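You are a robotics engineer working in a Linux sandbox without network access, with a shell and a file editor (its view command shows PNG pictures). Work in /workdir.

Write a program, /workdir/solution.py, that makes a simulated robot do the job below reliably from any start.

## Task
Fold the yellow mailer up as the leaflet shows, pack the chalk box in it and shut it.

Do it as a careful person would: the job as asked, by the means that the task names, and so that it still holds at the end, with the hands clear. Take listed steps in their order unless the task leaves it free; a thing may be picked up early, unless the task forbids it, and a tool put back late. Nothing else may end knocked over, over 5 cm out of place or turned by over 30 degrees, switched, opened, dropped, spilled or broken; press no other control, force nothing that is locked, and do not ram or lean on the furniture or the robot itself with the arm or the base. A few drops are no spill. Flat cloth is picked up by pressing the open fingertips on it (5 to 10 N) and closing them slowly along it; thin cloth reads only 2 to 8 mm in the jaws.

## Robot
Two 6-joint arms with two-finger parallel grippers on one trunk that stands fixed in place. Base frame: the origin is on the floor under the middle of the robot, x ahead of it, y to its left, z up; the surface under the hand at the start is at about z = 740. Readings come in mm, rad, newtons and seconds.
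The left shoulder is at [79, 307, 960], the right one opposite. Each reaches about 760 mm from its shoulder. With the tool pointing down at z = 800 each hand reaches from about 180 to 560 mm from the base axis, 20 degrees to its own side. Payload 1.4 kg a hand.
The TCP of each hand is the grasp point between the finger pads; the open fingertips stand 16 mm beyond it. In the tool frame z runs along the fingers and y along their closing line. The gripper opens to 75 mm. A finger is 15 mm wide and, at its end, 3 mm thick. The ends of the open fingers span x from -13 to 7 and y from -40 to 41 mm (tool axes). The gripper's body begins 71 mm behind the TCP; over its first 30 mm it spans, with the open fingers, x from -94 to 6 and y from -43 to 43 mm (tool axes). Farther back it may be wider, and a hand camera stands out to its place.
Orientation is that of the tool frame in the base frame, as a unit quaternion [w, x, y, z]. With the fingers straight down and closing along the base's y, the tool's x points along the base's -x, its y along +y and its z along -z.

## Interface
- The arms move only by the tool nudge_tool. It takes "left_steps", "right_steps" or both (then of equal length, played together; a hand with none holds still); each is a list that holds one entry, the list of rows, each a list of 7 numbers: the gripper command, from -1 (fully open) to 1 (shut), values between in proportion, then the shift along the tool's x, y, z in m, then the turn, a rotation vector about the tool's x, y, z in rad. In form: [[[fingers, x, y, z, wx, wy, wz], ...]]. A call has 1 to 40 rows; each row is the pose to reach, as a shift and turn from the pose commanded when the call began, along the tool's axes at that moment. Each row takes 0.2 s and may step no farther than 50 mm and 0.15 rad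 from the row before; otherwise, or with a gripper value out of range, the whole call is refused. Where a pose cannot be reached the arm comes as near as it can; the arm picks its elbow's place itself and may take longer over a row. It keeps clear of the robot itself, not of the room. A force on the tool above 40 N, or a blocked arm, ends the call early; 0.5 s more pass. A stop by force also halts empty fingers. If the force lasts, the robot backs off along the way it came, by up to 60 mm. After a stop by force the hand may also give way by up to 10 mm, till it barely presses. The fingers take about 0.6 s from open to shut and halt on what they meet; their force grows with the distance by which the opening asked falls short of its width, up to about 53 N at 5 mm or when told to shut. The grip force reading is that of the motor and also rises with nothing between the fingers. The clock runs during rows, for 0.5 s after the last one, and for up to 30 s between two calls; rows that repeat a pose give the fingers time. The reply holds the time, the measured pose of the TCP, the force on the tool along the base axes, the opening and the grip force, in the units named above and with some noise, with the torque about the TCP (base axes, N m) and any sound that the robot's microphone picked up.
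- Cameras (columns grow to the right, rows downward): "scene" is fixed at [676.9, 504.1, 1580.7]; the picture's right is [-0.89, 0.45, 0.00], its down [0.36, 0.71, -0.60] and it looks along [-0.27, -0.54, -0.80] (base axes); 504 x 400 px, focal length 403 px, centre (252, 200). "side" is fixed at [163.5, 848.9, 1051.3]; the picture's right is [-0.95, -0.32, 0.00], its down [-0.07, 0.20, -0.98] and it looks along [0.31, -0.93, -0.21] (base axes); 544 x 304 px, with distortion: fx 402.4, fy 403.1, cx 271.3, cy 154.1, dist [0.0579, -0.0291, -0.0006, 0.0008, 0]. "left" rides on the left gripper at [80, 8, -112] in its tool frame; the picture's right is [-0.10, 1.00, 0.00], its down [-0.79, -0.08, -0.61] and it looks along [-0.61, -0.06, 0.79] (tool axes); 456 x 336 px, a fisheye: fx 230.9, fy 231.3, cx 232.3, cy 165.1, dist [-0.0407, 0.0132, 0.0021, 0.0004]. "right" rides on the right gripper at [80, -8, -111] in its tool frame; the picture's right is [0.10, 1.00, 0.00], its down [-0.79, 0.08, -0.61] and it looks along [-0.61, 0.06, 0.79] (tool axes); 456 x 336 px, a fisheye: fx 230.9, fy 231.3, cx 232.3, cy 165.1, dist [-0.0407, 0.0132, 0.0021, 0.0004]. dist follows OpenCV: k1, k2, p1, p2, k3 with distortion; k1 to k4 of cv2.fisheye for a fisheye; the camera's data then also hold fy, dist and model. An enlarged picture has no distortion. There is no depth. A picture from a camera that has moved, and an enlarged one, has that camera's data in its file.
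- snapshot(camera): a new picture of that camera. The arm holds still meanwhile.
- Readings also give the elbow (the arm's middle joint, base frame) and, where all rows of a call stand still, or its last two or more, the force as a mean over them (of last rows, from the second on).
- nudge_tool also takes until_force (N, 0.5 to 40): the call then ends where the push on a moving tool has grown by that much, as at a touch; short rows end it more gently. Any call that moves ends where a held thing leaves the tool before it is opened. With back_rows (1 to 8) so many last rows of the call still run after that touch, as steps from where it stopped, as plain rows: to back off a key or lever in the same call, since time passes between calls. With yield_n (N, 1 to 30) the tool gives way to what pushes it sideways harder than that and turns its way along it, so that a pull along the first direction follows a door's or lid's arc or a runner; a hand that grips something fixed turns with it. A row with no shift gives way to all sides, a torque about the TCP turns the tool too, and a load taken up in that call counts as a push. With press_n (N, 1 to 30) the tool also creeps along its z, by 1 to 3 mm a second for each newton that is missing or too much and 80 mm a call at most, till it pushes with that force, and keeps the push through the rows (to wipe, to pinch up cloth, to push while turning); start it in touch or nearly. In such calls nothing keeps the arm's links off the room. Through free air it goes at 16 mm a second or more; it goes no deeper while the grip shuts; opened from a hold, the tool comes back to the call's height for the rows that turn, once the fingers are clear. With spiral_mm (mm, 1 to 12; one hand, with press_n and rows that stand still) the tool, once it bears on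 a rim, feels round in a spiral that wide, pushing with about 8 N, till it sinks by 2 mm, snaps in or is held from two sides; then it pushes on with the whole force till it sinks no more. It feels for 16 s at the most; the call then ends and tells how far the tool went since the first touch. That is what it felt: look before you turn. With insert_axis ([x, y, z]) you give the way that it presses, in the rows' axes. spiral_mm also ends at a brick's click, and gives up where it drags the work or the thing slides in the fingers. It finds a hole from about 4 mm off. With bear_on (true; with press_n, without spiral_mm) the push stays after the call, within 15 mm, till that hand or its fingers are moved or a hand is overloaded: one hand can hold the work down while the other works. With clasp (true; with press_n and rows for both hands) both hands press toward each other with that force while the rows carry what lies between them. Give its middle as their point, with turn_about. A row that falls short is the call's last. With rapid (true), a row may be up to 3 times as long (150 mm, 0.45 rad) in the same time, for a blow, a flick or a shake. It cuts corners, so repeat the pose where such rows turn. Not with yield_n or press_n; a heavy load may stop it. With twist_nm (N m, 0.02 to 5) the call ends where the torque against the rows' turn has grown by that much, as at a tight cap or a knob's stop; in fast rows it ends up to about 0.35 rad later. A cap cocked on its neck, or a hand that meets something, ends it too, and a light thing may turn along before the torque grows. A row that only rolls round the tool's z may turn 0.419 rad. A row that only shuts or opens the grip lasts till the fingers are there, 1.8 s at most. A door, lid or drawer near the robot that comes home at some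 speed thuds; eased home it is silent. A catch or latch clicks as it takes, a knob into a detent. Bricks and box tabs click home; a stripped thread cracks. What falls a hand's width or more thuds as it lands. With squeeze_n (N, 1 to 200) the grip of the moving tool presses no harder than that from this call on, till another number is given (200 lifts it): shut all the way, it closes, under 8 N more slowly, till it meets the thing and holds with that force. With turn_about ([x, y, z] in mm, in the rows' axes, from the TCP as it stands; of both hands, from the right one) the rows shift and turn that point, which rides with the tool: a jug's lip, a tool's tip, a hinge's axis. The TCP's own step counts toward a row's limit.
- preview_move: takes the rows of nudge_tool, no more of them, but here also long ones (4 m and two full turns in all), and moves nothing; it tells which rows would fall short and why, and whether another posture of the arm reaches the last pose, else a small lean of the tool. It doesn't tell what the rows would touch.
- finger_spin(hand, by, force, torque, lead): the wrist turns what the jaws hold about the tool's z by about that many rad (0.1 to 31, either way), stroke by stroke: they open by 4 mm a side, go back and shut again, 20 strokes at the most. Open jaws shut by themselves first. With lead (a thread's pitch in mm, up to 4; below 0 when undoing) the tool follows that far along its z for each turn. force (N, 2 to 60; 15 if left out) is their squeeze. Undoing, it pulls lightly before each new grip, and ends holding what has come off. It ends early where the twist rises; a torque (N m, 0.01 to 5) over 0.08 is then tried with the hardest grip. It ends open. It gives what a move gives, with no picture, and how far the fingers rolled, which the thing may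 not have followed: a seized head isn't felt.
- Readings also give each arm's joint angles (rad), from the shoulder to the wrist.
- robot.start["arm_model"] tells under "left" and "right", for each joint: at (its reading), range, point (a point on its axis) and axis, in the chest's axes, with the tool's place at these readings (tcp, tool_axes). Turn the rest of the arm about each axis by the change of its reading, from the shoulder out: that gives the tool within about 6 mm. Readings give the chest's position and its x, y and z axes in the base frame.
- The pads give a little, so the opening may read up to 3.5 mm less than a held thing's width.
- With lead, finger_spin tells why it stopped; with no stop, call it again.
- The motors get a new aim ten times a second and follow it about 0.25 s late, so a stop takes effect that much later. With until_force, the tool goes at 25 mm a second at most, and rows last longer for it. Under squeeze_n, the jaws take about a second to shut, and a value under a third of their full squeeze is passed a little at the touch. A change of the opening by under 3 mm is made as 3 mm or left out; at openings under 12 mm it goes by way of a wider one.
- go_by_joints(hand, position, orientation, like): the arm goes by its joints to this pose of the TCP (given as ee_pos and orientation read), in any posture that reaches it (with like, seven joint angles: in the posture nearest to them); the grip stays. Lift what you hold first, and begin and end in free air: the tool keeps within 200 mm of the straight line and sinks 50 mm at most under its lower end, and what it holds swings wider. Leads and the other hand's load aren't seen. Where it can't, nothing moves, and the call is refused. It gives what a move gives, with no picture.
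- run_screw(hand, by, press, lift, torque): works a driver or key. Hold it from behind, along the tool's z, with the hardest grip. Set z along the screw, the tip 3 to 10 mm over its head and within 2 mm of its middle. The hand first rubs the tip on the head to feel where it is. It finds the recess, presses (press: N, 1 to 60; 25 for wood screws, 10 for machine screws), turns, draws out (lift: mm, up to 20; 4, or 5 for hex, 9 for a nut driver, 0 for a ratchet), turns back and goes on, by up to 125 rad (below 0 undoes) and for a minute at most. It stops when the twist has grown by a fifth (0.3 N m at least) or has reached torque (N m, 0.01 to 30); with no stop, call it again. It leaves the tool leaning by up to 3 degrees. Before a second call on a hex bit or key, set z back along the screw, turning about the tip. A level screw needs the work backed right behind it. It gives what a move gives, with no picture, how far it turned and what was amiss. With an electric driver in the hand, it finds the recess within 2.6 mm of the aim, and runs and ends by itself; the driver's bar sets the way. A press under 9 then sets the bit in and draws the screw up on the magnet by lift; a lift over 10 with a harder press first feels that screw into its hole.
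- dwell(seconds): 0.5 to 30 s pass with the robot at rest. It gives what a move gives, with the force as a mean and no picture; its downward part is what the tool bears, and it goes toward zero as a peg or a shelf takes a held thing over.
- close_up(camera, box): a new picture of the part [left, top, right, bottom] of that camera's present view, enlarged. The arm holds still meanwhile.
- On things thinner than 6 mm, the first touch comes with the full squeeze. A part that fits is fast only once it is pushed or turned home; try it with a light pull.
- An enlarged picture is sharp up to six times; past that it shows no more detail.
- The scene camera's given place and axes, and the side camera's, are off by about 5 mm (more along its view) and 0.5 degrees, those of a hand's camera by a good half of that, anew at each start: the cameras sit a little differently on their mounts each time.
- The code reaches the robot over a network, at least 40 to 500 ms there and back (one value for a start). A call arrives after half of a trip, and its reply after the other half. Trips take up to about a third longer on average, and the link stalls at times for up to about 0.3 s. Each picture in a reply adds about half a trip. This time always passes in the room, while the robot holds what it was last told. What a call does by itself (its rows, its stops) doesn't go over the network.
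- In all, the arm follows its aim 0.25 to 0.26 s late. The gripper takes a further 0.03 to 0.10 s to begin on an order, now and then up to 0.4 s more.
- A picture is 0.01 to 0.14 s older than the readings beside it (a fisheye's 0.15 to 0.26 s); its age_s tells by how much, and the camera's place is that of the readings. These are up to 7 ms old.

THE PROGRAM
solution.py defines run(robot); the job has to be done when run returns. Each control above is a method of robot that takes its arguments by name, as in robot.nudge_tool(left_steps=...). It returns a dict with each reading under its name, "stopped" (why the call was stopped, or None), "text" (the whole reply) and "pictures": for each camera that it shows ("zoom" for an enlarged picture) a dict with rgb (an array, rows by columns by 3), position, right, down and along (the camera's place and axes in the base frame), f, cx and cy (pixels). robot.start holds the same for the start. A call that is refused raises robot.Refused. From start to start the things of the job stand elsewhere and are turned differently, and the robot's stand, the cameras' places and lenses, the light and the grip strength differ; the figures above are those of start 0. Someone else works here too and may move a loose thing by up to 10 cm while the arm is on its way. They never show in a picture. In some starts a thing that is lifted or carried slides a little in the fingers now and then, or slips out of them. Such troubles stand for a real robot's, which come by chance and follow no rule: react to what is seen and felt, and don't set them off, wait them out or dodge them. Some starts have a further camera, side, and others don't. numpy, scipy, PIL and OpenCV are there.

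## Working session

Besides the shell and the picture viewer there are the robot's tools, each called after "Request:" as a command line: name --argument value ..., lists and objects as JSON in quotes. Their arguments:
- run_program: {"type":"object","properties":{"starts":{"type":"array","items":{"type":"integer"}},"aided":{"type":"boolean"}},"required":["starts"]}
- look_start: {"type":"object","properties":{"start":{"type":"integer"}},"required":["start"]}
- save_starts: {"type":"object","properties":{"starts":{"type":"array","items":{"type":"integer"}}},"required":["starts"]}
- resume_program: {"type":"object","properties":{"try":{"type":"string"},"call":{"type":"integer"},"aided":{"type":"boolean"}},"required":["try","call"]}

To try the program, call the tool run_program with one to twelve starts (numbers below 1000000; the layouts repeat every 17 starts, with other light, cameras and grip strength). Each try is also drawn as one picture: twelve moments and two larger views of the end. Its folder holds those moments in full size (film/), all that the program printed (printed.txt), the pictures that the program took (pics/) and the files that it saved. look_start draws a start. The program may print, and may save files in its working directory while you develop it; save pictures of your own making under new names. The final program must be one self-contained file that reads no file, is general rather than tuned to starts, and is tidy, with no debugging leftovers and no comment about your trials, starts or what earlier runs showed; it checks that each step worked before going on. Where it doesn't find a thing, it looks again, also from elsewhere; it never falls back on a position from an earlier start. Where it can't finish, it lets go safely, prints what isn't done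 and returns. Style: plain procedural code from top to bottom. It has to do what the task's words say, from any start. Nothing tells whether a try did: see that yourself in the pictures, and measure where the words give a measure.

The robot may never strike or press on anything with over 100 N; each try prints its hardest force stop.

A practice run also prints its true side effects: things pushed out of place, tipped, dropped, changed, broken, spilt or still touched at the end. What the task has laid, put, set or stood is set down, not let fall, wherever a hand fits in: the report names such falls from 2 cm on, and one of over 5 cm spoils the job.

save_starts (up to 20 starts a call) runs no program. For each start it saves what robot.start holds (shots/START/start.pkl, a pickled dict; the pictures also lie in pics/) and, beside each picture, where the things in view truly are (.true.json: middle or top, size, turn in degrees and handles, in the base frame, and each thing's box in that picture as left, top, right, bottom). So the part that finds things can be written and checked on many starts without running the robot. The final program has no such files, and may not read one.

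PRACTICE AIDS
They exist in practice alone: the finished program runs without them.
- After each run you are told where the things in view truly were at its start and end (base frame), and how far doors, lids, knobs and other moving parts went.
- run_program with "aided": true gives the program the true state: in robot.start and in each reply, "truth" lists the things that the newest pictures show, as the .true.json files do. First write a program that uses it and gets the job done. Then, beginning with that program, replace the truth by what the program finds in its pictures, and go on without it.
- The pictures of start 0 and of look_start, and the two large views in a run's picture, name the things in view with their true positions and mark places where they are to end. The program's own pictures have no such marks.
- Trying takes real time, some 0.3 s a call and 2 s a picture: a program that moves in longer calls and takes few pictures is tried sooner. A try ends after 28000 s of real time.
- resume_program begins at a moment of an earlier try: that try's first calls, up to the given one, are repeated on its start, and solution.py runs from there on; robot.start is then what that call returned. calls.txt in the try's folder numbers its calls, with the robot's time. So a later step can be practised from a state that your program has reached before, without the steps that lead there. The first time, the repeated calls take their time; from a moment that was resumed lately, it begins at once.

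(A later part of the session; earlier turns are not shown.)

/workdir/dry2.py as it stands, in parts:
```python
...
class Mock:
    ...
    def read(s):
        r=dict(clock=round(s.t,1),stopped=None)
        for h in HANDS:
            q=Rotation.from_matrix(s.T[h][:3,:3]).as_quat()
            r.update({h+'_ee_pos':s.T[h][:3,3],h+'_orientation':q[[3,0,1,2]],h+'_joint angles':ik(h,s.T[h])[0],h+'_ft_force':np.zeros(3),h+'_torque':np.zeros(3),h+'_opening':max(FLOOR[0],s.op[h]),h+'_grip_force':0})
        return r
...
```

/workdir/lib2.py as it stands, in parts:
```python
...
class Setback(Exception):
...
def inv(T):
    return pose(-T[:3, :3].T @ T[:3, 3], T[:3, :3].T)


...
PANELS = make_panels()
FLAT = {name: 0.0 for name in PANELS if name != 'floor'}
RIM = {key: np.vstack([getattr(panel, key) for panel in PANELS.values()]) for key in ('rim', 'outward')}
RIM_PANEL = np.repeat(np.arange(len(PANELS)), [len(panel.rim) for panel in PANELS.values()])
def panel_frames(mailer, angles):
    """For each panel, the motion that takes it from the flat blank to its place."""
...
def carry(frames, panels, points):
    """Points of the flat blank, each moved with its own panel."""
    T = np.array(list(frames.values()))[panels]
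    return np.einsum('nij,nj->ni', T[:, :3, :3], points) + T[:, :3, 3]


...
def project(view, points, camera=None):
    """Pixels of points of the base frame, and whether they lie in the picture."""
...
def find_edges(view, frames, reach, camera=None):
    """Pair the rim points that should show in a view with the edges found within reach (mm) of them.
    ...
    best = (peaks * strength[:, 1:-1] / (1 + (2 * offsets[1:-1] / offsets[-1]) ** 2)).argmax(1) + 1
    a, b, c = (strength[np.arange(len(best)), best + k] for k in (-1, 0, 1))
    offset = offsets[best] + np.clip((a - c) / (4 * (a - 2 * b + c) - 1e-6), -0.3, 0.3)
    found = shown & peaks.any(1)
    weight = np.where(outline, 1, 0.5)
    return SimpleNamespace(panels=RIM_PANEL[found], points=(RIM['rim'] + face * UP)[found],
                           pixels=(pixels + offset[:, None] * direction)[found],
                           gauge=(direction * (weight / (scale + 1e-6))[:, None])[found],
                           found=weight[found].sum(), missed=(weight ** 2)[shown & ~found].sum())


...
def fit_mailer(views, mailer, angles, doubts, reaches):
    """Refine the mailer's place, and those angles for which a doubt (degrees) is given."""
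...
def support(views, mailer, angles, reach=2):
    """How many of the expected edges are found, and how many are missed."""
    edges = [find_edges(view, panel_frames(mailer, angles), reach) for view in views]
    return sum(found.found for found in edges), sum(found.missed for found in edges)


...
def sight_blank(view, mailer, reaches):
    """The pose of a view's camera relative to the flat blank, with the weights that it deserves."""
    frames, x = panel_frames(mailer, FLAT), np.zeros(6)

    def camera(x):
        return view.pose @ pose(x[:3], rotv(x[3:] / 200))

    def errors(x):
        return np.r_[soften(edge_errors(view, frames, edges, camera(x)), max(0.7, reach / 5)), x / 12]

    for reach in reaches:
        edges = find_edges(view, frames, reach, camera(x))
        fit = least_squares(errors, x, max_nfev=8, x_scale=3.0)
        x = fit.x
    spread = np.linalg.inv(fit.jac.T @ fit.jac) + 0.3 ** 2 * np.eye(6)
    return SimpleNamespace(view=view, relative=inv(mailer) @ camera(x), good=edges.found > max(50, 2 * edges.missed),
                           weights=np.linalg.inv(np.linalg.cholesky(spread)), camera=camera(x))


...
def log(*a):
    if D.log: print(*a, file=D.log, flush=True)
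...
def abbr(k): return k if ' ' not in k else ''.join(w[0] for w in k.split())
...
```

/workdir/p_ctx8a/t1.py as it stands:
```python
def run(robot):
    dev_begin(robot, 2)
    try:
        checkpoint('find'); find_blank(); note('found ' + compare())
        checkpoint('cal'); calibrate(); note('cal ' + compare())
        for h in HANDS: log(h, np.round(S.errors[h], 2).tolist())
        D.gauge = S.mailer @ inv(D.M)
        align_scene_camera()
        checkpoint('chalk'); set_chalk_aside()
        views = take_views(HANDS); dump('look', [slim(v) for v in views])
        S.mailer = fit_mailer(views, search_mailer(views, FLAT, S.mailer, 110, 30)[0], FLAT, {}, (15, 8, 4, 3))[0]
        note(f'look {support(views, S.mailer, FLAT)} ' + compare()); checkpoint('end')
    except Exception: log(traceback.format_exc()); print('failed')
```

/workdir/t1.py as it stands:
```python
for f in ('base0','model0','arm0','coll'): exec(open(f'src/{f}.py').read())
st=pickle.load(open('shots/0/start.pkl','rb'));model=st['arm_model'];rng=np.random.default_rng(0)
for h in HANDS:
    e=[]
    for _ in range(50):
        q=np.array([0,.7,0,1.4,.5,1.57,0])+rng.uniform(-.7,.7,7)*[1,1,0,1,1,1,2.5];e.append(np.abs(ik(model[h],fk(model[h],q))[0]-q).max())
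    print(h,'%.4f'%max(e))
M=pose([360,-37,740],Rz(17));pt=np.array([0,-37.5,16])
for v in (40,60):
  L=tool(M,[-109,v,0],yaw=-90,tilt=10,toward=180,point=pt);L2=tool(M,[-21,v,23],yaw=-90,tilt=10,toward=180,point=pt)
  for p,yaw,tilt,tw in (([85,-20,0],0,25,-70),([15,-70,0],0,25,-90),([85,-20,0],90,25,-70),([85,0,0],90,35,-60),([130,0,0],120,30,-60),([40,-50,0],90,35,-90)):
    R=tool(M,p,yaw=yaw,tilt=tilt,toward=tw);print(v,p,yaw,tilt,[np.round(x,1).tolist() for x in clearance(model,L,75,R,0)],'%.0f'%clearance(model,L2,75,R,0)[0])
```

```bash
cd /workdir; cat p/10_lid.py p/99_run.py p/dev.py; ps aux | grep python | head; ls -la d4.txt
```

```text
# ---------------------------------------------------------------- packing

def chalk_is_packed():
    """Whether the last look showed enough green inside the walls."""
    inside = place(S.mailer, np.mgrid[-44:45:4, -76:77:4, 20:21].T[0])
    shares = [(sample(view.green, project(view, inside)[0]) > 0).mean() for view in S.views]
    note(f'green {np.round(100 * np.array(shares))}')  #dev
    return np.median(shares) > 0.1


def pack_chalk(h='right'):
    if chalk_is_packed():
        return
    bring_box(BOX_SPOT, 25, 8)
    park(OTHER[h])
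    goal = S.mailer @ pose([0, -16, CARD], rz(90))
    chalk, grip = pick_up_chalk(h, goal, (32, 40))

    def over_floor(z, along=0, ahead=0):
        """Tilted a little, so that the hand stays off the lid."""
        return goal @ pose([along, ahead, z]) @ about(np.array([0, 26, 0]), rx(-13)) @ grip

    along, ahead, _ = place(inv(goal), chalk[:3, 3])
    lane = min(along, -174)
    move({h: [shifted(chalk, z=12) @ grip, over_floor(10, lane, ahead), over_floor(10, lane, 14)]}, carrying=True)
    need(abs(opening(h) - CHALK[1]) < 7, 'the chalk box slipped')
    S.chalk = goal @ pose([lane, 14, 0])
    move({h: [over_floor(62, -150, 14), over_floor(62, 0, 8), over_floor(30, 0, 2)]}, carrying=True, hold=0)
    move({h: over_floor(-1)}, step=10, carrying=True)
    peek('set', h)  #dev
    move(grips={h: 61}, hold=2, squeeze_n=200)
    move({h: [over_floor(30, -8, 2), over_floor(90, -30, 8)]}, hold=0)
    S.chalk = goal
    look()
    need(chalk_is_packed(), 'the chalk box is not in the mailer')


# ---------------------------------------------------------------- the lid's wings

def sideways(lean):
    """Tool axes, in the lid's frame, for fingers that come from the left and close across the card."""
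    return np.array([[-sind(lean), cosd(lean), 0], [0, 0, -1], [-cosd(lean), -sind(lean), 0]]).T


def wing_grip(h, angle, back=0):
    frame = frame_of(h + ' wing', **{h + ' wing': angle})
    return mirrored(h, frame, pose([170, 110, CARD / 2], sideways(68)) @ pose([0, 0, -16 - back]))


def crease_wings():
    """Pinch both wings and turn one after the other, while the other one holds the lid."""
    if min(S.angles[h + ' wing'] for h in HANDS) < 45:
        bring_box(LID_SPOT, 12, 5)
        now = {h: S.angles[h + ' wing'] for h in HANDS}
        travel({h: wing_grip(h, now[h], 60) for h in HANDS}, dict.fromkeys(HANDS, 40))
        move({h: wing_grip(h, now[h]) for h in HANDS})
        move(grips=dict.fromkeys(HANDS, 0), hold=2)
        need(min(map(opening, HANDS)) > 0.6, 'a wing is not in the fingers')
        for left, right, pause in ((116, 20, 4), (50, 20, 0), (50, 116, 4), (62, 62, 0)):
            goal = {'left': left, 'right': right}
            shares = steps(0, 1, 8 / max(abs(goal[h] - now[h]) for h in HANDS))
            move({h: [wing_grip(h, now[h] + t * (goal[h] - now[h])) for t in shares] for h in HANDS},
                 step=10, turn=0.149, hold=0)
            now = goal
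            if pause:
                wait(pause)
                peek('wing', *HANDS)  #dev
        move(grips=dict.fromkeys(HANDS, 30), hold=2)
        move({h: wing_grip(h, 62, 70) for h in HANDS}, hold=0)
        S.angles.update({'left wing': 62, 'right wing': 62})
        look('lid', 'left wing', 'right wing')
    need(min(S.angles[h + ' wing'] for h in HANDS) >= 45, 'the wings are not creased')


def flatten_wings():
    """Push the wings over with one finger each and squeeze them flat on the lid; they spring back to square."""
    def astride(out, before, width, force=0):
        poses = {}
        for h in HANDS:
            T = mirrored(h, frame_of('lid'), pose([162, 87.4 + out, before - width / 2], sideways(76)) @ pose(-TIP))
            poses[h] = loaded(h, T, -SIDE[h] * force * S.mailer[:3, 1])
        return poses

    def go_through(places, **options):
        poses = [astride(*where) for where in places]
        widths = [where[2] for where in places]
        move({h: [both[h] for both in poses] for h in HANDS}, dict.fromkeys(HANDS, widths), **options)

    if min(S.angles[h + ' wing'] for h in HANDS) < 87:
        travel(astride(70, 28, 44), dict.fromkeys(HANDS, 44))
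        go_through([(24, 27, 44)], step=15)
        go_through([(29 * cosd(angle) + 2, 29 * sind(angle), 44, force)
                    for angle, force in ((75, 0.5), (90, 2), (105, 3), (120, 3.5), (130, 4))], step=8)
        go_through([(-26, 27, 32, 3), (-29, 17, 22, 2), (-30, 8, 13)], step=4)
        move(grips=dict.fromkeys(HANDS, 0), hold=2)
        peek('flat', *HANDS)  #dev
        go_through([(-28, 24, 34), (-10, 36, 46), (60, 36, 46)], step=10, hold=0)
        S.angles.update({'left wing': 95, 'right wing': 95})
        look('lid', 'left wing', 'right wing')
    need(min(S.angles[h + ' wing'] for h in HANDS) >= 87, 'the wings are not square to the lid')


# ---------------------------------------------------------------- shutting

def on_card(h, name, point, **angles):
    """A point of a panel at these angles, in the mailer's frame as aim() takes it."""
    return place(inv(S.mailer) @ frame_of(name, **angles), point)


def lower_lid(h='right'):
    """Bear on the lid's edge with the straight side of the fingers, so that it stays half down."""
    def rail(lid, up=0):
        return aim(h, S.mailer, on_card(h, 'lid', [217.6, 0, -1], lid=lid) + up * UP, 0, 0, 64, np.array([5.5, 0, -6]))

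    start = S.angles['lid']
    if start < 30:
        park(OTHER[h])
        travel({h: rail(start, 50)}, {h: 0})
        move({h: rail(start, 8)})
        move({h: [loaded(h, rail(lid), -2 * UP) for lid in steps(start, 70, 5)]}, step=8)
        wait(6)
        peek('lowered', h)  #dev
        move({h: [rail(lid) for lid in steps(70, 30, 8)] + [rail(30, 40)]}, step=12, hold=0)
        S.angles['lid'] = 40
        look('lid', 'flap')
    need(S.angles['lid'] >= 30, 'the lid has not come down')


def tuck_flap(h='right'):
    """Straddle the lid's edge and steer the flap in behind the front wall, with the other hand as a fence behind
    the box; then press the lid home."""
    other, backward = OTHER[h], S.mailer[:3, 0]
    lid, flap = S.angles['lid'], S.angles['flap']

    def guide(lid, flap, off=0):
        p = on_card(h, 'flap', [243.6, 8, -off], lid=lid, flap=flap)
        return aim(h, S.mailer, p, -90, 16, max(0, lid - 59), fingertip(-26))

    def fence(x, y=0, z=44):
        return aim(other, S.mailer, [x, y, z], 0, 65, -4, np.array([5.5, 0, 16]))

    def stage(to_lid, to_flap):
        force = frame_of('flap', lid=to_lid, flap=to_flap)[:3, 2] * 0.04 * max(0, to_flap - max(flap, 0.5 * to_flap - 6))
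        return {h: (guide(to_lid, to_flap), force - UP), other: (fence(57), -backward * (force @ backward))}

    def on_lid(lid, force=0, off=0):
        T = aim(h, S.mailer, on_card(h, 'lid', [160, 8, -off], lid=lid), -90, 16, 14, fingertip(36))
        return loaded(h, T, -force * UP, place(T, fingertip(36 * SIDE[h])))

    if lid < 86:
        travel({other: fence(70, 130, 55), h: shifted(guide(lid, flap, 8), z=45)}, {other: 0, h: 52})
        move({other: fence(70, 60), h: guide(lid, flap, 8)})
        move({other: [fence(70), fence(60)]})
        way = [(lid + t * (55 - lid), flap + t * max(7, 57 - flap)) for t in (0.3, 0.65, 1)]
        way += [(58, 75), (58, 88), (58, 100), (58, 110), (60, 112), (66, 110), (70, 107), (75, 103)]
        trace([stage(*angles) for angles in way], limit=12)
        peek('guided', *HANDS)  #dev
        move({h: on_lid(77, 3), other: fence(58)}, {h: 72}, step=6)
        for angle, force in ((84, 4), (92, 6), (93, 12)):
            move({h: on_lid(angle, force)}, step=6)
        wait(10)
        peek('pressed', *HANDS)  #dev
        move({h: [on_lid(93), on_lid(93, off=110)], other: [fence(70), fence(70, 130, 55)]}, step=10)
        S.angles.update(lid=90, flap=89)
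        wait(10)
        look('lid', 'flap')
    need(S.angles['lid'] >= 86, 'the lid has not stayed shut')


# ---------------------------------------------------------------- the job

def begin(robot):
    S.robot, S.reading, S.arm_model = robot, robot.start, robot.start['arm_model']
    S.rest_chain = {h: chain(h, S.arm_model[h]['at']) for h in HANDS}
    S.errors, S.scene_error, S.surveys = dict.fromkeys(HANDS, USUAL_ERRORS), BASE, []
    S.aim, S.grip = {h: read_pose(h) for h in HANDS}, {h: opening(h) for h in HANDS}
    S.adrift, S.clicks = set(), 0
    S.mailer, S.angles, S.chalk = on_table(370, 100, 0), dict(FLAT), None
    S.far = 595  # the table is free up to here, and as far as the blank reaches at first
    S.scene = make_view('scene', robot.start['pictures']['scene'])


def let_go():
    """Come free of whatever the hands touch or hold."""
    low = [h for h in HANDS if clearance(hand(h), obstacles(), opening(h)) < 30]
    move({h: hand(h) for h in HANDS}, hold=0)
    pinching = {h: min(75, opening(h) + 25) for h in HANDS if opening(h) > S.grip[h] + 0.6}
    if pinching:
        move(grips=pinching, hold=2, squeeze_n=200)
    if low:
        withdraw(*low)


def insist(step, *args):
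    """Do a step; after a setback let go, look at everything again and try anew."""
    if not checkpoint(step, *args):  #dev
        return  #dev
    for S.setbacks in range(4):
        try:
            return step(*args)
        except (Setback, S.robot.Refused) as trouble:
            note(f'SETBACK {trouble}', *HANDS)  #dev
            with suppress(Setback, S.robot.Refused):
                let_go()
                look(*FLAT)
            need(S.setbacks < 3, str(trouble))


def get_bearings():
    S.angles = dict(FLAT)
    find_blank()
    calibrate()
    align_scene_camera()
    S.first_spot = on_table(np.clip(S.mailer[0, 3] - 30, 310, 345), 35, 4)
    set_gauge()  #dev


def prepare_blank():
    """Bring the blank before the robot, and learn the arms' errors there as well."""
    S.angles = dict(FLAT)
    bring_blank(S.first_spot)
    calibrate()
    set_gauge()  #dev


def run(robot):
    begin(robot)
    try:
        insist(get_bearings)
        insist(set_chalk_aside)
        insist(prepare_blank)
        for h in HANDS:
            insist(raise_side_edge, h)
        insist(raise_front_edge)
        insist(raise_flap_edge)
        insist(fold_front_wall)
        insist(fold_back_wall)
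        for h in HANDS:
            insist(fold_ears, h)
        for h in HANDS:
            insist(fold_side_wall, h)
            insist(press_tabs_home, h)
        insist(pack_chalk)
        insist(crease_wings)
        insist(flatten_wings)
        insist(lower_lid)
        insist(tuck_flap)
        print('The chalk box is packed and the mailer is shut.')
    except Setback as trouble:
        print('The job is not done:', trouble)
    with suppress(Setback, robot.Refused):
        park(*HANDS)
import gzip, pickle, glob, time, os, traceback
np.set_printoptions(precision=1, suppress=True, linewidth=200)
D = SimpleNamespace(log=None, true={}, shown={}, things={}, calls=0, gauge=BASE, level=1, n=0, skip_to=None, stop_at=None, lean=False, seen={}, t0=time.time())
def short(k): return 'flap' if k == 'tuck flap' else k.replace('lid wing', 'wing').replace('wall top', 'top').replace(' wall', '')
def truth_mailer(things):
    LOC={'back wall':([82,0],[56,0]),'front wall':([-81.7,0],[-56,0]),'lid':([162.8,0],[107.9,0]),'tuck flap':([240.8,0],[217.8,0])}
    for n,s in (('left',1),('right',-1)):
        LOC.update({n+' back ear':([80.4,117.7*s],[82.5,93.35*s]),n+' front ear':([-80.4,117.8*s],[-82.5,93.35*s]),n+' inner wall':([0,178.1*s],[0,152.6*s]),n+' outer wall':([0,121.9*s],[0,95.7*s]),n+' wall top':([0,150.3*s],[0,147.8*s]),n+' lid wing':([164.9,106.8*s],[162,87.5*s])})
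    T={t['name']:t for t in things};m=T['yellow mailer'];A=[[0,0]];B=[m['centre'][:2]]
    flat=all(abs(t.get('now',0))<2 for n,t in T.items() if n.startswith('yellow'))
    for n,(c,p) in LOC.items():
        t=T.get('yellow mailer '+n)
        if t and flat: A+=[c,p];B+=[t['centre'][:2],t['pivot'][:2]]
        elif t and ('outer' in n or n in('back wall','front wall')): A+=[p];B+=[t['pivot'][:2]]
    A=np.array(A,float);B=np.array(B,float)
    if len(A)<3: return on_table(*m['centre'][:2],m['yaw']+90)
    a=A-A.mean(0);b=B-B.mean(0);th=np.degrees(np.arctan2((a[:,0]*b[:,1]-a[:,1]*b[:,0]).sum(),(a*b).sum()))
    return on_table(*(B.mean(0)-rz(th)[:2,:2]@A.mean(0)),th)
def log(*a):
    if D.log: print(*a, file=D.log, flush=True)
def absorb(r):
    if 'truth' not in r: return
    for t in r['truth']:
        n = t['name']
        if n.startswith('yellow') and 'now' in t: D.true[short(n[14:])] = t['now']
        if n == 'chalk box':
            if n in D.things and np.linalg.norm(np.subtract(t['centre'], D.things[n]['centre'])) > 3: log('   chalk now', t['centre'], t['yaw'], t['tilt'])
        D.things[n] = t
    if any(t['name'] == 'yellow mailer' for t in r['truth']):
        M = truth_mailer(r['truth'])
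        if hasattr(D, 'M') and gap(M, D.M)[0] > 8: log('   mailer now', M[:2, 3], round(heading_of(M)))
        D.M = M
class Spy:
    def __init__(s, robot): s.r = robot; s.start = robot.start; s.Refused = robot.Refused
    def __getattr__(s, name):
        def call(**kw):
            r = getattr(s.r, name)(**kw); D.calls += 1; D.clock = r.get('clock', getattr(D, 'clock', 0)); absorb(r)
            if r.get('stopped'): log('STOP', r['stopped'][:110])
            for k in r:
                if k.startswith(('left hand', 'right hand', 'heard')): log('KEY', k[:10], str(r[k])[:200])
            return r
        return call
def abbr(k): return k if ' ' not in k else ''.join(w[0] for w in k.split())
def note(tag, *hs, level=1, frame=None):
    if level > D.level or not D.log: return
    M = frame if frame is not None else S.mailer if S.mailer is not None else BASE
    o = [f"{S.reading['clock']:.0f} {tag}"]
    for h in hs:
        H = inv(M) @ hand(h); f = np.array(S.reading[h + '_ft_force']) @ M[:3, :3]
        o.append(f"{h[0].upper()}{place(H, TIP).round().astype(int)} F{f.round().astype(int)}" + (f" op{opening(h):.1f}" if opening(h) > .3 else ''))
    t = {k: v for k, v in D.true.items() if abs(v - D.shown.get(k, 0)) > 1.5}; D.shown.update(t)
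    if t: o.append(' '.join(f"{abbr(k)}={v:.0f}" for k, v in sorted(t.items())))
    log(re.sub(r'\[ +', '[', re.sub(' +', ' ', ' | '.join(o))))
def peek(tag, *hs, level=1):
    if level <= D.level and D.log and D.true: S.robot.snapshot(camera='scene')
    note(tag, *hs, level=level)
def slim(v): return SimpleNamespace(camera=v.camera, lens=v.lens, q=v.q, given=v.given, pose=v.pose, clear=np.packbits(v.card != 0))
def dump(kind, x):
    if not D.log: return
    D.n += 1
    if kind == 'survey': x = dict(mailer=x.mailer, views=[slim(s.view) for s in x.sightings])
    pickle.dump(dict(data=x, M=getattr(D, 'M', None), gauge=D.gauge, true=dict(D.true), errors=S.errors, clock=S.reading['clock']), gzip.open(f'{kind}{D.n:03d}.pkl', 'wb', 1))
def bare(surveys):
    return [SimpleNamespace(mailer=u.mailer, sightings=[SimpleNamespace(view=SimpleNamespace(camera=s.view.camera, q=s.view.q, given=s.view.given), relative=s.relative, good=s.good, weights=s.weights) for s in u.sightings]) for u in surveys]
def checkpoint(step, *args):
    """Says whether to do this step."""
    name = ' '.join([step.__name__, *args])
    if D.skip_to:
        if name != D.skip_to: return False
        D.skip_to = None
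    log(f'== {name} call {D.calls} t {S.reading["clock"]:.0f} real {time.time() - D.t0:.0f}')
    if D.log:
        s = {k: v for k, v in vars(S).items() if k not in ('robot', 'reading', 'surveys', 'scene', 'views')}
        if step.__name__ == 'pack_chalk': s['views'] = [SimpleNamespace(lens=v.lens, pose=v.pose, green=v.green) for v in S.views]
        if hasattr(S, 'scene'): s['scene'] = SimpleNamespace(camera='scene', lens={**S.scene.lens, 'rgb': S.scene.lens['rgb'][..., :1] * 0}, pose=S.scene.pose, card=S.scene.card.astype('i1'))
        s['surveys'] = bare(S.surveys); s['reading'] = {k: v for k, v in S.reading.items() if k not in ('pictures', 'truth')}
        pickle.dump((name, s, {k: v for k, v in vars(D).items() if k not in ('log', 't0', 'level', 'skip_to', 'stop_at', 'lean')}), gzip.open(f'cp{D.calls:04d}_{name.replace(" ", "_")}.pkl', 'wb', 1))
    if name == D.stop_at: raise StopIteration
    return True
def set_gauge():
    if hasattr(D, 'M'): D.gauge = S.mailer @ inv(D.M); note(f'gauge {S.mailer[:2, 3] - D.M[:2, 3]} {heading_of(D.gauge):.1f}')
def compare(mailer, angles):
    if not hasattr(D, 'M'): return ''
    E = inv(D.gauge @ D.M) @ mailer
    bad = {k: (round(angles[k]), round(v)) for k, v in D.true.items() if abs(angles[k] - v) > 3}
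    return f"err{E[:2, 3]} {heading_of(E):.1f} " + ' '.join(f'{abbr(k)}:{a}/{b}' for k, (a, b) in bad.items())
def checked(views, changed, seen):
    dump('look', dict(views=[slim(v) for v in views], changed=changed, mailer=S.mailer, angles=dict(S.angles), seen=seen))
    q, mailer, angles = seen
    t = '' if D.true else ' '.join(f'{abbr(k)}={v:.0f}' for k, v in angles.items() if abs(v - D.seen.get(k, 0)) > 2.5 or k in changed and len(changed) < 5); D.seen = dict(angles)
    note(f'look{D.n} q{q:.2f} M{mailer[:2, 3].round().astype(int)} {heading_of(mailer):.0f} {t}' + compare(mailer, angles))
    if D.lean and D.true:
        M = D.gauge @ D.M
        return 1, (mailer if gap(M, mailer)[0] < 4 and gap(M, mailer)[1] < .03 else M), {k: D.true.get(k, 0) for k in angles}
    return seen
run_job, begin_job = run, begin
def dev_run(robot, level=1, stop_at=None, lean=False):
    global begin
    D.log, D.level, D.stop_at, D.lean = open('log.txt', 'w'), level, stop_at, lean
    r = robot.start
    if r['clock'] == 0: absorb(r)
    else:
        for f in sorted(glob.glob('/workdir/runs/*/cp*_*.pkl'), key=os.path.getmtime)[::-1]:
            name, s, d = pickle.load(gzip.open(f, 'rb'))
            if abs(d.get('clock', 0) - r['clock']) < .25 and ('left_ee_pos' not in r or np.linalg.norm(np.subtract(s['reading']['left_ee_pos'], r['left_ee_pos'])) < 3):
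                vars(S).update(s); vars(D).update(d); D.skip_to = name; log('resumed', f); break
        else: raise RuntimeError('no checkpoint')
        def begin(robot): S.robot = robot
    try: run_job(Spy(robot)); log(f'END t {D.clock:.0f} real {time.time() - D.t0:.0f}')
    except StopIteration: print('stopped at', stop_at)
    except Exception: log(traceback.format_exc()); print('crashed')
agent    10013  0.0  0.0   4320  2668 ?        S    17:56   0:00 grep python
-rw-r--r-- 1 agent agent 0 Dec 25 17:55 d4.txt
```

```bash
cd /workdir; for s in 16 0; do echo "--- $s"; grep -E "look[0-9]|== " runs/061_start$s/log.txt | cut -c1-150 | sed -n '8,$p'; done; cat d4.txt; nproc; uptime
```

```text
--- 16
== raise_side_edge right call 106 t 333 real 760
383 look6 q0.97 M[319 44] 1 err[-0.7 0.2] -0.2 | ri=22 rt=-2
== raise_front_edge call 129 t 383 real 836
406 look7 q0.97 M[347 44] 40 err[-0.5 1.2] -0.1 | rt=0
427 look8 q0.95 M[369 35] 82 err[-0. 0.5] 0.1 
447 look9 q0.95 M[368 41] 87 err[0. 0.5] -0.1 
491 look10 q0.95 M[369 44] 87 err[0. 0.5] -0.0 
== raise_flap_edge call 175 t 491 real 1021
537 look11 q0.93 M[368 34] 87 err[-0. 0.4] 0.1 flap:23/19 | flap=19
== fold_front_wall call 194 t 537 real 1095
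560 look12 q0.90 M[368 35] 87 err[0.9 0.1] -0.1 
622 look13 q0.90 M[368 33] 87 err[-0.8 1.1] -0.3 | front=93 lfe=-28 rfe=-28
== fold_back_wall call 235 t 622 real 1261
646 look14 q0.91 M[368 33] 87 err[-0.9 0.4] -0.0 
754 look15 q0.92 M[367 23] 86 err[0.7 0.8] -0.1 flap:24/20 | back=76 flap=20
767 look16 q0.91 M[367 23] 86 err[0.9 1. ] -0.2 li:28/22 lw:4/0 lid:-4/1 ri:15/22 rw:37/0 flap:27/20
809 look17 q0.87 M[369 23] 86 err[0.2 -0.5] -0.1 
871 look18 q0.92 M[368 16] 86 err[0.7 0.7] -0.3 | back=89 lbe=-10 lid=0 rbe=-10
== fold_ears left call 345 t 871 real 1747
906 look19 q0.94 M[407 1] 1 err[-1.4 1.4] -0.0 | back=88
926 look20 q0.91 M[407 1] 1 err[-1.4 0.3] -0.0 
963 look21 q0.89 M[406 0] 0 err[-1.5 0.2] -0.3 | lbe=88
1003 look22 q0.91 M[406 0] 0 err[-1.5 -0.3] -0.2 lfe:85/88 | lfe=88
1013 look23 q0.93 M[406 0] 0 err[-1. -0.6] -0.2 
== fold_ears right call 406 t 1013 real 2018
1034 look24 q0.84 M[407 1] 0 err[-1.4 0.7] -0.2 
1070 look25 q0.87 M[407 2] 0 err[-1.3 1.4] -0.1 | rbe=89
1110 look26 q0.89 M[407 2] 0 err[-1.1 1.6] -0.3 | rfe=89
1119 look27 q0.94 M[406 2] 1 err[-1. 1.] 0.0 
== fold_side_wall left call 455 t 1119 real 2209
1139 look28 q0.89 M[406 1] 0 err[-1.4 0.2] -0.3 
1212 look29 q0.88 M[407 2] 1 err[-0.3 0.5] 0.3 lfe:86/90 li:95/88
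== press_tabs_home left call 497 t 1212 real 2395
== fold_side_wall right call 497 t 1212 real 2395
1236 look30 q0.84 M[407 2] 1 err[-0.6 1.1] 0.1 flap:22/19
1309 look31 q0.88 M[407 2] 0 err[-0.8 0.1] -0.0 rt:91/96 ri:95/84
== press_tabs_home right call 538 t 1309 real 2595
== pack_chalk call 538 t 1309 real 2595
1351 look32 q0.13 M[396 119] 33 err[70.2 -52.2] 74.3 
1360 look33 q0.90 M[376 203] -41 err[-0.4 -2. ] -0.1 lfe:84/90 lt:99/92 lbe:86/90 rfe:132/90 rt:100/96 rbe:96/90 ri:77/84 rw:5/2
1417 look34 q0.90 M[409 6] 1 err[-0.9 1. ] 0.5 | front=90
1450 look35 q0.88 M[399 34] 6 err[-1.4 0.5] -0.0 lfe:107/90 lt:103/92 front:121/90 li:83/88 lbe:98/90 rt:104/96 rbe:98/90
1507 look36 q0.89 M[409 1] 1 err[-1.4 0.3] 0.0 
1540 look37 q0.42 M[455 48] -19 err[63.2 -1. ] 4.0 lfe:100/90 lo:62/90 lt:27/92 front:123/90 lbe:114/90 back:118/90 rfe:108/90 lw:-2/1 ro:77/90 lid:16
1592 look38 q0.45 M[455 47] -19 err[63.9 -1.7] 4.3 lfe:67/90 lo:71/90 lt:65/92 front:98/90 li:102/88 back:134/90 rfe:121/90 lw:-3/1 ro:78/90 lid:-18/-
--- 0
287 look5 q0.96 M[335 29] 4 err[-0.3 0.3] -0.1 
328 look6 q0.96 M[336 42] 4 err[0.1 -0.2] -0.1 | ri=22 rt=-1
== raise_front_edge call 131 t 328 real 789
347 look7 q0.97 M[355 36] 43 err[-0.2 -0.1] 0.1 | rt=0
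365 look8 q0.91 M[355 40] 78 err[-0.2 0.3] 0.2 
382 look9 q0.95 M[359 40] 85 err[-0.2 0.1] 0.1 
421 look10 q0.90 M[360 43] 85 err[-0.9 0.4] 0.1 | front=22
== raise_flap_edge call 177 t 421 real 953
460 look11 q0.94 M[359 43] 85 err[0. 0.1] 0.1 flap:25/21 | flap=21
== fold_front_wall call 196 t 460 real 1013
479 look12 q0.91 M[361 43] 84 err[0.4 -1.3] -0.1 front:27/22
532 look13 q0.92 M[360 42] 85 err[-0.6 -0. ] 0.1 | front=91 lfe=-18 rfe=-18
== fold_back_wall call 237 t 532 real 1154
550 look14 q0.93 M[360 41] 85 err[-1.5 -0.2] -0.0 
638 look15 q0.92 M[356 32] 84 err[0.1 1. ] 0.4 | back=85 lbe=-1 li=23 rbe=-1
648 look16 q0.92 M[357 32] 84 err[0.2 -0. ] 0.1 li:29/23 lt:-6/0
686 look17 q0.92 M[357 31] 84 err[-0.8 -0.5] 0.0 flap:23/20
738 look18 q0.92 M[354 23] 85 err[-0.5 0.3] 0.1 | back=91 lbe=-13 lid=0 rbe=-13
== fold_ears left call 344 t 738 real 1576
771 look19 q0.93 M[405 0] -0 err[-0.1 0.9] 0.1 
788 look20 q0.90 M[405 -1] -0 err[-0.1 -0.6] 0.1 
819 look21 q0.91 M[404 -1] -0 err[-0.2 -1. ] -0.0 | lbe=89
852 look22 q0.90 M[404 -2] -0 err[-0.2 -1.1] -0.0 | lfe=88
859 look23 q0.92 M[405 -1] -0 err[-0.1 -0.1] 0.0 
== fold_ears right call 404 t 859 real 1807
876 look24 q0.88 M[405 1] -0 err[0.1 1.3] 0.0 
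908 look25 q0.89 M[405 1] -0 err[0.1 1.6] -0.1 | rbe=89
942 look26 q0.88 M[405 1] -0 err[-0.5 1.8] -0.1 | rfe=88
950 look27 q0.93 M[405 0] -0 err[-0.6 0.8] -0.1 lw:3/0
== fold_side_wall left call 452 t 950 real 1989
967 look28 q0.91 M[405 -1] -0 err[-0.4 -1. ] -0.2 
1029 look29 q0.91 M[347 -52] 11 err[0.3 -0.1] 0.2 li:96/87 lt:90/93 lfe:86/90
== press_tabs_home left call 496 t 1029 real 2164
== fold_side_wall right call 496 t 1029 real 2165
1063 look30 q0.90 M[408 -1] -0 err[0.1 0.4] 0.5 | front=90
1079 look31 q0.87 M[408 -1] -0 err[-0.5 0.8] 0.3 
1138 look32 q0.76 M[381 -17] -11 err[-0.1 0.2] -0.1 rfe:97/90 ri:74/90 rt:1/90 ro:58/90 rbe:74/90 lbe:95/90 lt:97/91 lfe:125/90
== press_tabs_home right call 554 t 1138 real 2421
== pack_chalk call 554 t 1138 real 2421
1191 look33 q0.88 M[407 -2] -0 err[-0.5 -0.2] 0.1 flap:13/17 | front=90
1225 look34 q0.15 M[386 121] 37 err[55.1 -41.3] 87.0 
1233 look35 q0.85 M[382 188] -50 err[1. -1.1] -0.0 rfe:147/90 rt:95/90 rbe:96/90 lbe:85/90 lt:100/91 lfe:145/90 flap:21/17
1276 look36 q0.81 M[381 188] -50 err[-0. -1.8] -0.2 rfe:147/90 rt:94/90 rbe:97/90 li:81/88 lbe:98/90 lt:105/91 rw:6/2 lfe:145/90
1318 look37 q0.83 M[382 188] -50 err[0.7 -1.2] -0.1 rfe:147/90 rbe:96/90 lbe:96/90 lt:101/91 lfe:147/90
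1363 look38 q0.83 M[382 188] -50 err[0.5 -1. ] -0.1 rfe:146/90 ri:87/90 rbe:95/90 lbe:96/90 lt:101/91 lfe:146/90
2
 17:56:32 up 10:04,  0 users,  load average: 0.91, 0.49, 0.61
```

```bash
cd /workdir; sed -n '/== fold_side_wall left/,/== pack_chalk/p' runs/061_start0/log.txt | cut -c1-190; sed -n '/== fold_side_wall left/,/== pack_chalk/p' runs/061_start16/log.txt | cut -c1-190
```

```text
== fold_side_wall left call 452 t 950 real 1989
964 hold | R[-23 -54 -1] F[-1 0 23]
967 look28 q0.91 M[405 -1] -0 err[-0.4 -1. ] -0.2 
981 raised | L[-20 98 43] F[-1 2 0] | R[-20 -51 1] F[1 1 24] | li=28 lo=86 lt=0
996 ridge | L[-21 85 27] F[-2 3 29] op43.5 | li=43 lo=89 lt=100
1003 rolled | L[-19 75 41] F[-4 2 0] op40.5 | li=52 lt=62
STOP stopped in row 9 (left hand): the held thing left the tool; the commanded pose is now the measured one
KEY right hand out of reach, approached as far as the arm can : the arm would meet the robot's body; short by 19.0 mm and 0.052 rad)
1011 pinched | L[-18 93 22] F[-1 0 0] op5.4 | li=111 lt=69
KEY heard click, click
1016 dragged | L[-19 94 11] F[3 -2 20] op6.5 | li=87 lt=93
   mailer now [328.  -44.8] 2
   mailer now [343. -52.] 11
1029 look29 q0.91 M[347 -52] 11 err[0.3 -0.1] 0.2 li:96/87 lt:90/93 lfe:86/90
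== press_tabs_home left call 496 t 1029 real 2164
== fold_side_wall right call 496 t 1029 real 2165
   mailer now [405.   -1.6] 0
1063 look30 q0.90 M[408 -1] -0 err[0.1 0.4] 0.5 | front=90
1077 hold | L[-18 53 2] F[-1 1 24]
1079 look31 q0.87 M[408 -1] -0 err[-0.5 0.8] 0.3 
1092 raised | L[-18 53 2] F[-1 1 25] | R[-20 -98 44] F[-1 -2 1] | back=88 ri=27 ro=88
1108 ridge | R[-21 -87 25] F[1 0 27] op42.9 | ri=43 rt=100
1114 rolled | R[-20 -77 41] F[-3 -5 1] op40.2 | ri=54 rt=60
STOP stopped in row 13 (right hand): the held thing left the tool; the commanded pose is now the measured one
1122 pinched | R[-17 -92 22] F[0 0 1] op5.7 | front=88 ri=99 rt=82
KEY right hand out of reach, approached as far as the arm can 4: the arm would meet the robot's body; short by 4.0 mm and 0.017 rad)
KEY heard click, click
1127 dragged | R[-19 -90 12] F[4 3 20] op6.5 | ri=87 rt=94
   mailer now [381.4 -12.8] -14
STOP stopped in row 4 (left hand): the force on the tool passed its limit at 40 N (the readings are from after the 
1131 SETBACK the arm was stopped: stopped in row 4 (left hand): the force on the tool passed its limit at 40 N (the readings are from after the stop); the commanded pose is now the measured 
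1138 look32 q0.76 M[381 -17] -11 err[-0.1 0.2] -0.1 rfe:97/90 ri:74/90 rt:1/90 ro:58/90 rbe:74/90 lbe:95/90 lt:97/91 lfe:125/90
== press_tabs_home right call 554 t 1138 real 2421
== pack_chalk call 554 t 1138 real 2421
== fold_side_wall left call 455 t 1119 real 2209
1136 hold | R[-21 -51 1] F[0 -1 25]
1139 look28 q0.89 M[406 1] 0 err[-1.4 0.2] -0.3 
1156 raised | L[-19 97 43] F[-1 2 3] | R[-21 -50 1] F[-1 -1 26] | li=25 lo=86
1174 ridge | L[-21 85 27] F[1 -1 27] op42.0 | lbe=89 li=46 lo=89 lt=100
1182 rolled | L[-20 77 42] F[-3 4 1] op39.7 | li=54 lt=61
1192 pinched | L[-16 92 23] F[-1 1 0] op5.7 | li=110 lt=71
KEY heard click, click
1198 dragged | L[-18 91 14] F[2 -2 20] op6.3 | li=88 lt=92
1212 look29 q0.88 M[407 2] 1 err[-0.3 0.5] 0.3 lfe:86/90 li:95/88
== press_tabs_home left call 497 t 1212 real 2395
== fold_side_wall right call 497 t 1212 real 2395
1233 hold | L[-19 52 2] F[-1 -1 25]
1236 look30 q0.84 M[407 2] 1 err[-0.6 1.1] 0.1 flap:22/19
1252 raised | L[-19 52 1] F[-1 0 25] | R[-20 -98 44] F[-1 -2 3] | ri=26 ro=88
1270 ridge | R[-22 -85 27] F[1 -2 27] op42.8 | ri=43 rt=100
1277 rolled | R[-20 -77 41] F[-3 -3 0] op39.9 | ri=54 ro=90 rt=60
1290 pinched | R[-17 -93 22] F[2 1 0] op5.7 | ri=108 rt=72
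KEY heard click, click
1296 dragged | R[-20 -92 12] F[3 1 21] op6.3 | back=89 ri=84 rt=96
1309 look31 q0.88 M[407 2] 0 err[-0.8 0.1] -0.0 rt:91/96 ri:95/84
== press_tabs_home right call 538 t 1309 real 2595
== pack_chalk call 538 t 1309 real 2595
```

```bash
cd /workdir; cat mk.sh; cat p/t1.py; ls runs/061_start16 | head -80 | tr '\n' ' '; cat d4.txt; cat d4.py | head -60
```

```text
cd /workdir; cat p/[0-9]*.py p/dev.py > lib2.py; cat lib2.py p/${1:-t1}.py > solution.py; python3 -c "import ast;ast.parse(open('solution.py').read())"; date
def run(robot): dev_run(robot, 1, None, True)
calls.txt cp0000_get_bearings.pkl cp0025_set_chalk_aside.pkl cp0036_prepare_blank.pkl cp0066_raise_side_edge_left.pkl cp0106_raise_side_edge_right.pkl cp0129_raise_front_edge.pkl cp0175_raise_flap_edge.pkl cp0194_fold_front_wall.pkl cp0235_fold_back_wall.pkl cp0345_fold_ears_left.pkl cp0406_fold_ears_right.pkl cp0455_fold_side_wall_left.pkl cp0497_fold_side_wall_right.pkl cp0497_press_tabs_home_left.pkl cp0538_pack_chalk.pkl cp0538_press_tabs_home_right.pkl film film.png log.txt look002.pkl look004.pkl look005.pkl look006.pkl look007.pkl look008.pkl look009.pkl look010.pkl look011.pkl look012.pkl look013.pkl look014.pkl look015.pkl look016.pkl look017.pkl look018.pkl look019.pkl look020.pkl look021.pkl look022.pkl look023.pkl look024.pkl look025.pkl look026.pkl look027.pkl look028.pkl look029.pkl look030.pkl look031.pkl look032.pkl look033.pkl look034.pkl look035.pkl look036.pkl look037.pkl look038.pkl pics printed.txt solution.py survey001.pkl survey003.pkl exec(open('dry2.py').read())
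for load in (False,True):
    print('LOAD',load);fresh(on_table(310,35,4),load);S.setbacks=0;S.first_spot=S.mailer;S.chalk=CHALK_REST;PARKED[0]=True
    for h in HANDS: do(raise_side_edge,h,floor=62)
    do(raise_front_edge,floor=62);do(raise_flap_edge,floor=62);do(fold_front_wall);do(fold_back_wall)
    for h in HANDS: do(fold_ears,h)
    for h in HANDS: do(fold_side_wall,h)
    do(press_tabs_home,'left');PARKED[0]=False
    do(pack_chalk,floor=52)
    for f in (crease_wings,flatten_wings,lower_lid,tuck_flap): do(f)
    print(S.robot.t)
```

```bash
cd /workdir; cat > ev.py <<'E'
import sys,os
os.environ['OMP_NUM_THREADS']='1';os.environ['OPENBLAS_NUM_THREADS']='1'
exec(open('lib2.py').read())
cv2.setNumThreads(1)
def fat(v):
    red, green, blue = cv2.split(cv2.GaussianBlur(v.lens['rgb'].astype('f4'), (0, 0), 0.8))
    clear = np.unpackbits(v.clear)[:red.size].reshape(red.shape).astype('f4')
    yellow = (np.minimum(red, green) - blue > 0.28 * (red + 8)) & (green < red)
    v.card = np.where(yellow, clear, -clear)
    v.green = np.where((green > 1.3 * red + 2) & (green > 1.12 * blue), clear, -clear)
    v.yellowness, v.light = (red + green) / 2 - blue, np.log(red + green + 20)
    return v
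def load(f):
    d=pickle.load(gzip.open(f));x=SimpleNamespace(**d['data']);x.views=[fat(v) for v in x.views]
    x.true={k:d['true'].get(k,0) for k in FLAT};x.M=None if d['M'] is None else d['gauge']@d['M'];x.f=f;return x
def draw(x,mailer,angles,out,scale=1.0):
    ims=[]
    fr=panel_frames(mailer,angles)
    for v in x.views:
        im=cv2.resize(v.lens['rgb'][...,::-1],None,fx=scale,fy=scale,interpolation=cv2.INTER_CUBIC).copy()
        px,ins=project(v,carry(fr,RIM_PANEL,RIM['rim']))
        for p in px[ins]: cv2.circle(im,tuple(np.round((p+.5)*scale-.5).astype(int)),0,(0,0,255),-1)
        e=find_edges(v,fr,2)
        for p in e.pixels: cv2.circle(im,tuple(np.round((p+.5)*scale-.5).astype(int)),1,(255,0,0),-1)
        ims.append(im)
    H=max(i.shape[0] for i in ims)
    cv2.imwrite(out,np.hstack([np.pad(i,((0,H-i.shape[0]),(0,0),(0,0))) for i in ims]))
E
python3 - <<'E'
import re
s=open('/workdir/p/04_vision.py').read()
s=s.replace("""                           found=weight[found].sum(), missed=(weight ** 2)[shown & ~found].sum())""","""                           found=np.bincount(RIM_PANEL, weight * found, len(PANELS)),
                           missed=np.bincount(RIM_PANEL, weight ** 2 * (shown & ~found), len(PANELS)))""")
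s=s.replace('''"""How many of the expected edges are found, and how many are missed."""''','''"""For each panel, how many of the expected edges are found, and how many are missed."""''')
open('/workdir/p/04_vision.py','w').write(s)
s=open('/workdir/p/05_calib.py').read()
s=s.replace("""    return SimpleNamespace(view=view, relative=inv(mailer) @ camera(x), good=edges.found > max(50, 2 * edges.missed),
                           weights=np.linalg.inv(np.linalg.cholesky(spread)), camera=camera(x))""","""    return SimpleNamespace(view=view, camera=camera(x), relative=inv(mailer) @ camera(x),
                           weights=np.linalg.inv(np.linalg.cholesky(spread)),
                           good=edges.found.sum() > max(50, 2 * edges.missed.sum()))""")
open('/workdir/p/05_calib.py','w').write(s)
E
sh mk.sh; cat > e1.py <<'E'
exec(open('ev.py').read())
names=list(PANELS)
print('       ',' '.join(f'{abbr(k):>6}' for k in names))
for f in ['061_start16/look%03d'%i for i in (4,11,12,13,14,18,20,22,27,28,29,31,34)]+['061_start0/look%03d'%i for i in (13,18,27,30,33)]:
    x=load('runs/'+f+'.pkl');t=time.time()
    M=fit_mailer(x.views,x.M,x.true,{},(4,3))[0]
    fo,mi=support(x.views,M,x.true,3.5)
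    print(f[9:11],f[-2:],len(x.views),' '.join(f'{a:3.0f}/{b:<2.0f}' for a,b in zip(fo,mi)))
t=time.time();support(x.views,M,x.true,3.5);print(time.time()-t)
E
python3 e1.py
```

```text
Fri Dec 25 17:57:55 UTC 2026
         floor  front   back    lid   flap    lfe    lbe     lo     lt     li     lw    rfe    rbe     ro     rt     ri     rw
16 04 3   0/0   26/0    2/0   11/2   68/0   23/0   51/0    5/0    6/0  113/0   83/0    9/0   34/0    5/1    4/0   76/0   54/0 
16 11 3   0/0   80/1    0/0   10/2  149/0   32/1   34/0    1/0    1/1   11/2   84/0   36/0   17/0    2/0    2/1   43/11  65/3 
16 12 2   0/0   46/0    0/1    4/0   60/6   15/1   16/0    2/0    2/0   33/3   28/0   18/0   16/0    2/0    4/0   64/1   28/0 
16 13 3  18/1   60/3    0/0   12/1  150/0   26/8   33/0   14/0    0/0    2/2   84/0   42/4   17/2   12/0    2/0   28/26  64/0 
16 14 2  12/0   30/2    0/0    8/0  100/0   26/1   25/0    8/0    0/1    0/0   56/0    0/0   20/1    1/0    2/0   32/14  56/0 
16 18 3  68/0   98/3   96/1    8/1   64/13  44/2   42/0   14/1    2/0   32/5   48/1   22/2   38/4    5/0    2/0   58/3   24/2 
16 20 2  38/0   93/0   38/0   13/3   20/4   43/8   41/0   24/0    4/0   76/0   44/6   18/1    4/0    4/0    0/0    0/0    5/0 
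16 22 2  35/0   58/3   43/2   11/3   17/1   34/3   35/4   60/0    4/0   76/0   46/8   18/0    2/0    4/0    0/0    0/0    6/0 
16 27 3  76/4  130/3   77/2   12/5   41/2   46/3   60/3   71/0    6/0  113/0   78/6   40/2   55/2   50/1    9/0   92/0   58/0 
16 28 2  38/0   58/1   46/1   10/3   19/3   31/4   36/3   58/0    3/1   76/0   48/8    0/0    8/0    6/1    0/0    0/0    5/2 
16 29 3  88/2  129/6   65/2   12/3   32/18   4/3    6/0   72/2   53/7   21/9   74/8   41/2   59/3   52/0   12/0  101/0   61/0 
16 31 3  74/0  154/6   62/1   20/3   33/12   6/2    4/0  112/4   46/5   26/11  78/2    8/3    9/2   40/7   34/10  45/8   56/1 
16 34 3  72/3  190/4   64/1   24/3   36/13   6/1    2/0   88/5   46/6   32/7   81/2    8/0    9/0   84/7   66/6   46/5   58/1 
0/ 13 3  34/4  113/7    0/0   13/1  149/0   41/4   31/3   20/2    1/0   22/0   66/1   70/5   21/3   19/1    4/0   77/1   64/0 
0/ 18 3  32/2  106/3   94/2    5/2   78/5   21/0   50/4    8/0    0/0   14/1   42/1   44/2   46/2   14/2    4/0   74/4   20/0 
0/ 27 3  74/2  178/7   94/1   12/1   70/9   45/4   56/3   70/2    6/0  113/0   68/0   44/2   38/2   56/1    6/0  102/1   74/4 
0/ 30 3  61/2  178/8   92/2   10/0   74/15   2/2    8/0   66/3   50/5   21/6   68/1   38/6   38/2   54/3    6/0  104/0   72/3 
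0/ 33 3  50/2  182/5   95/1   15/0   78/9    6/2    6/0  108/4   48/6   30/6   68/1   10/1    5/0   68/6   44/8   35/5   78/4 
0.06427645683288574
```

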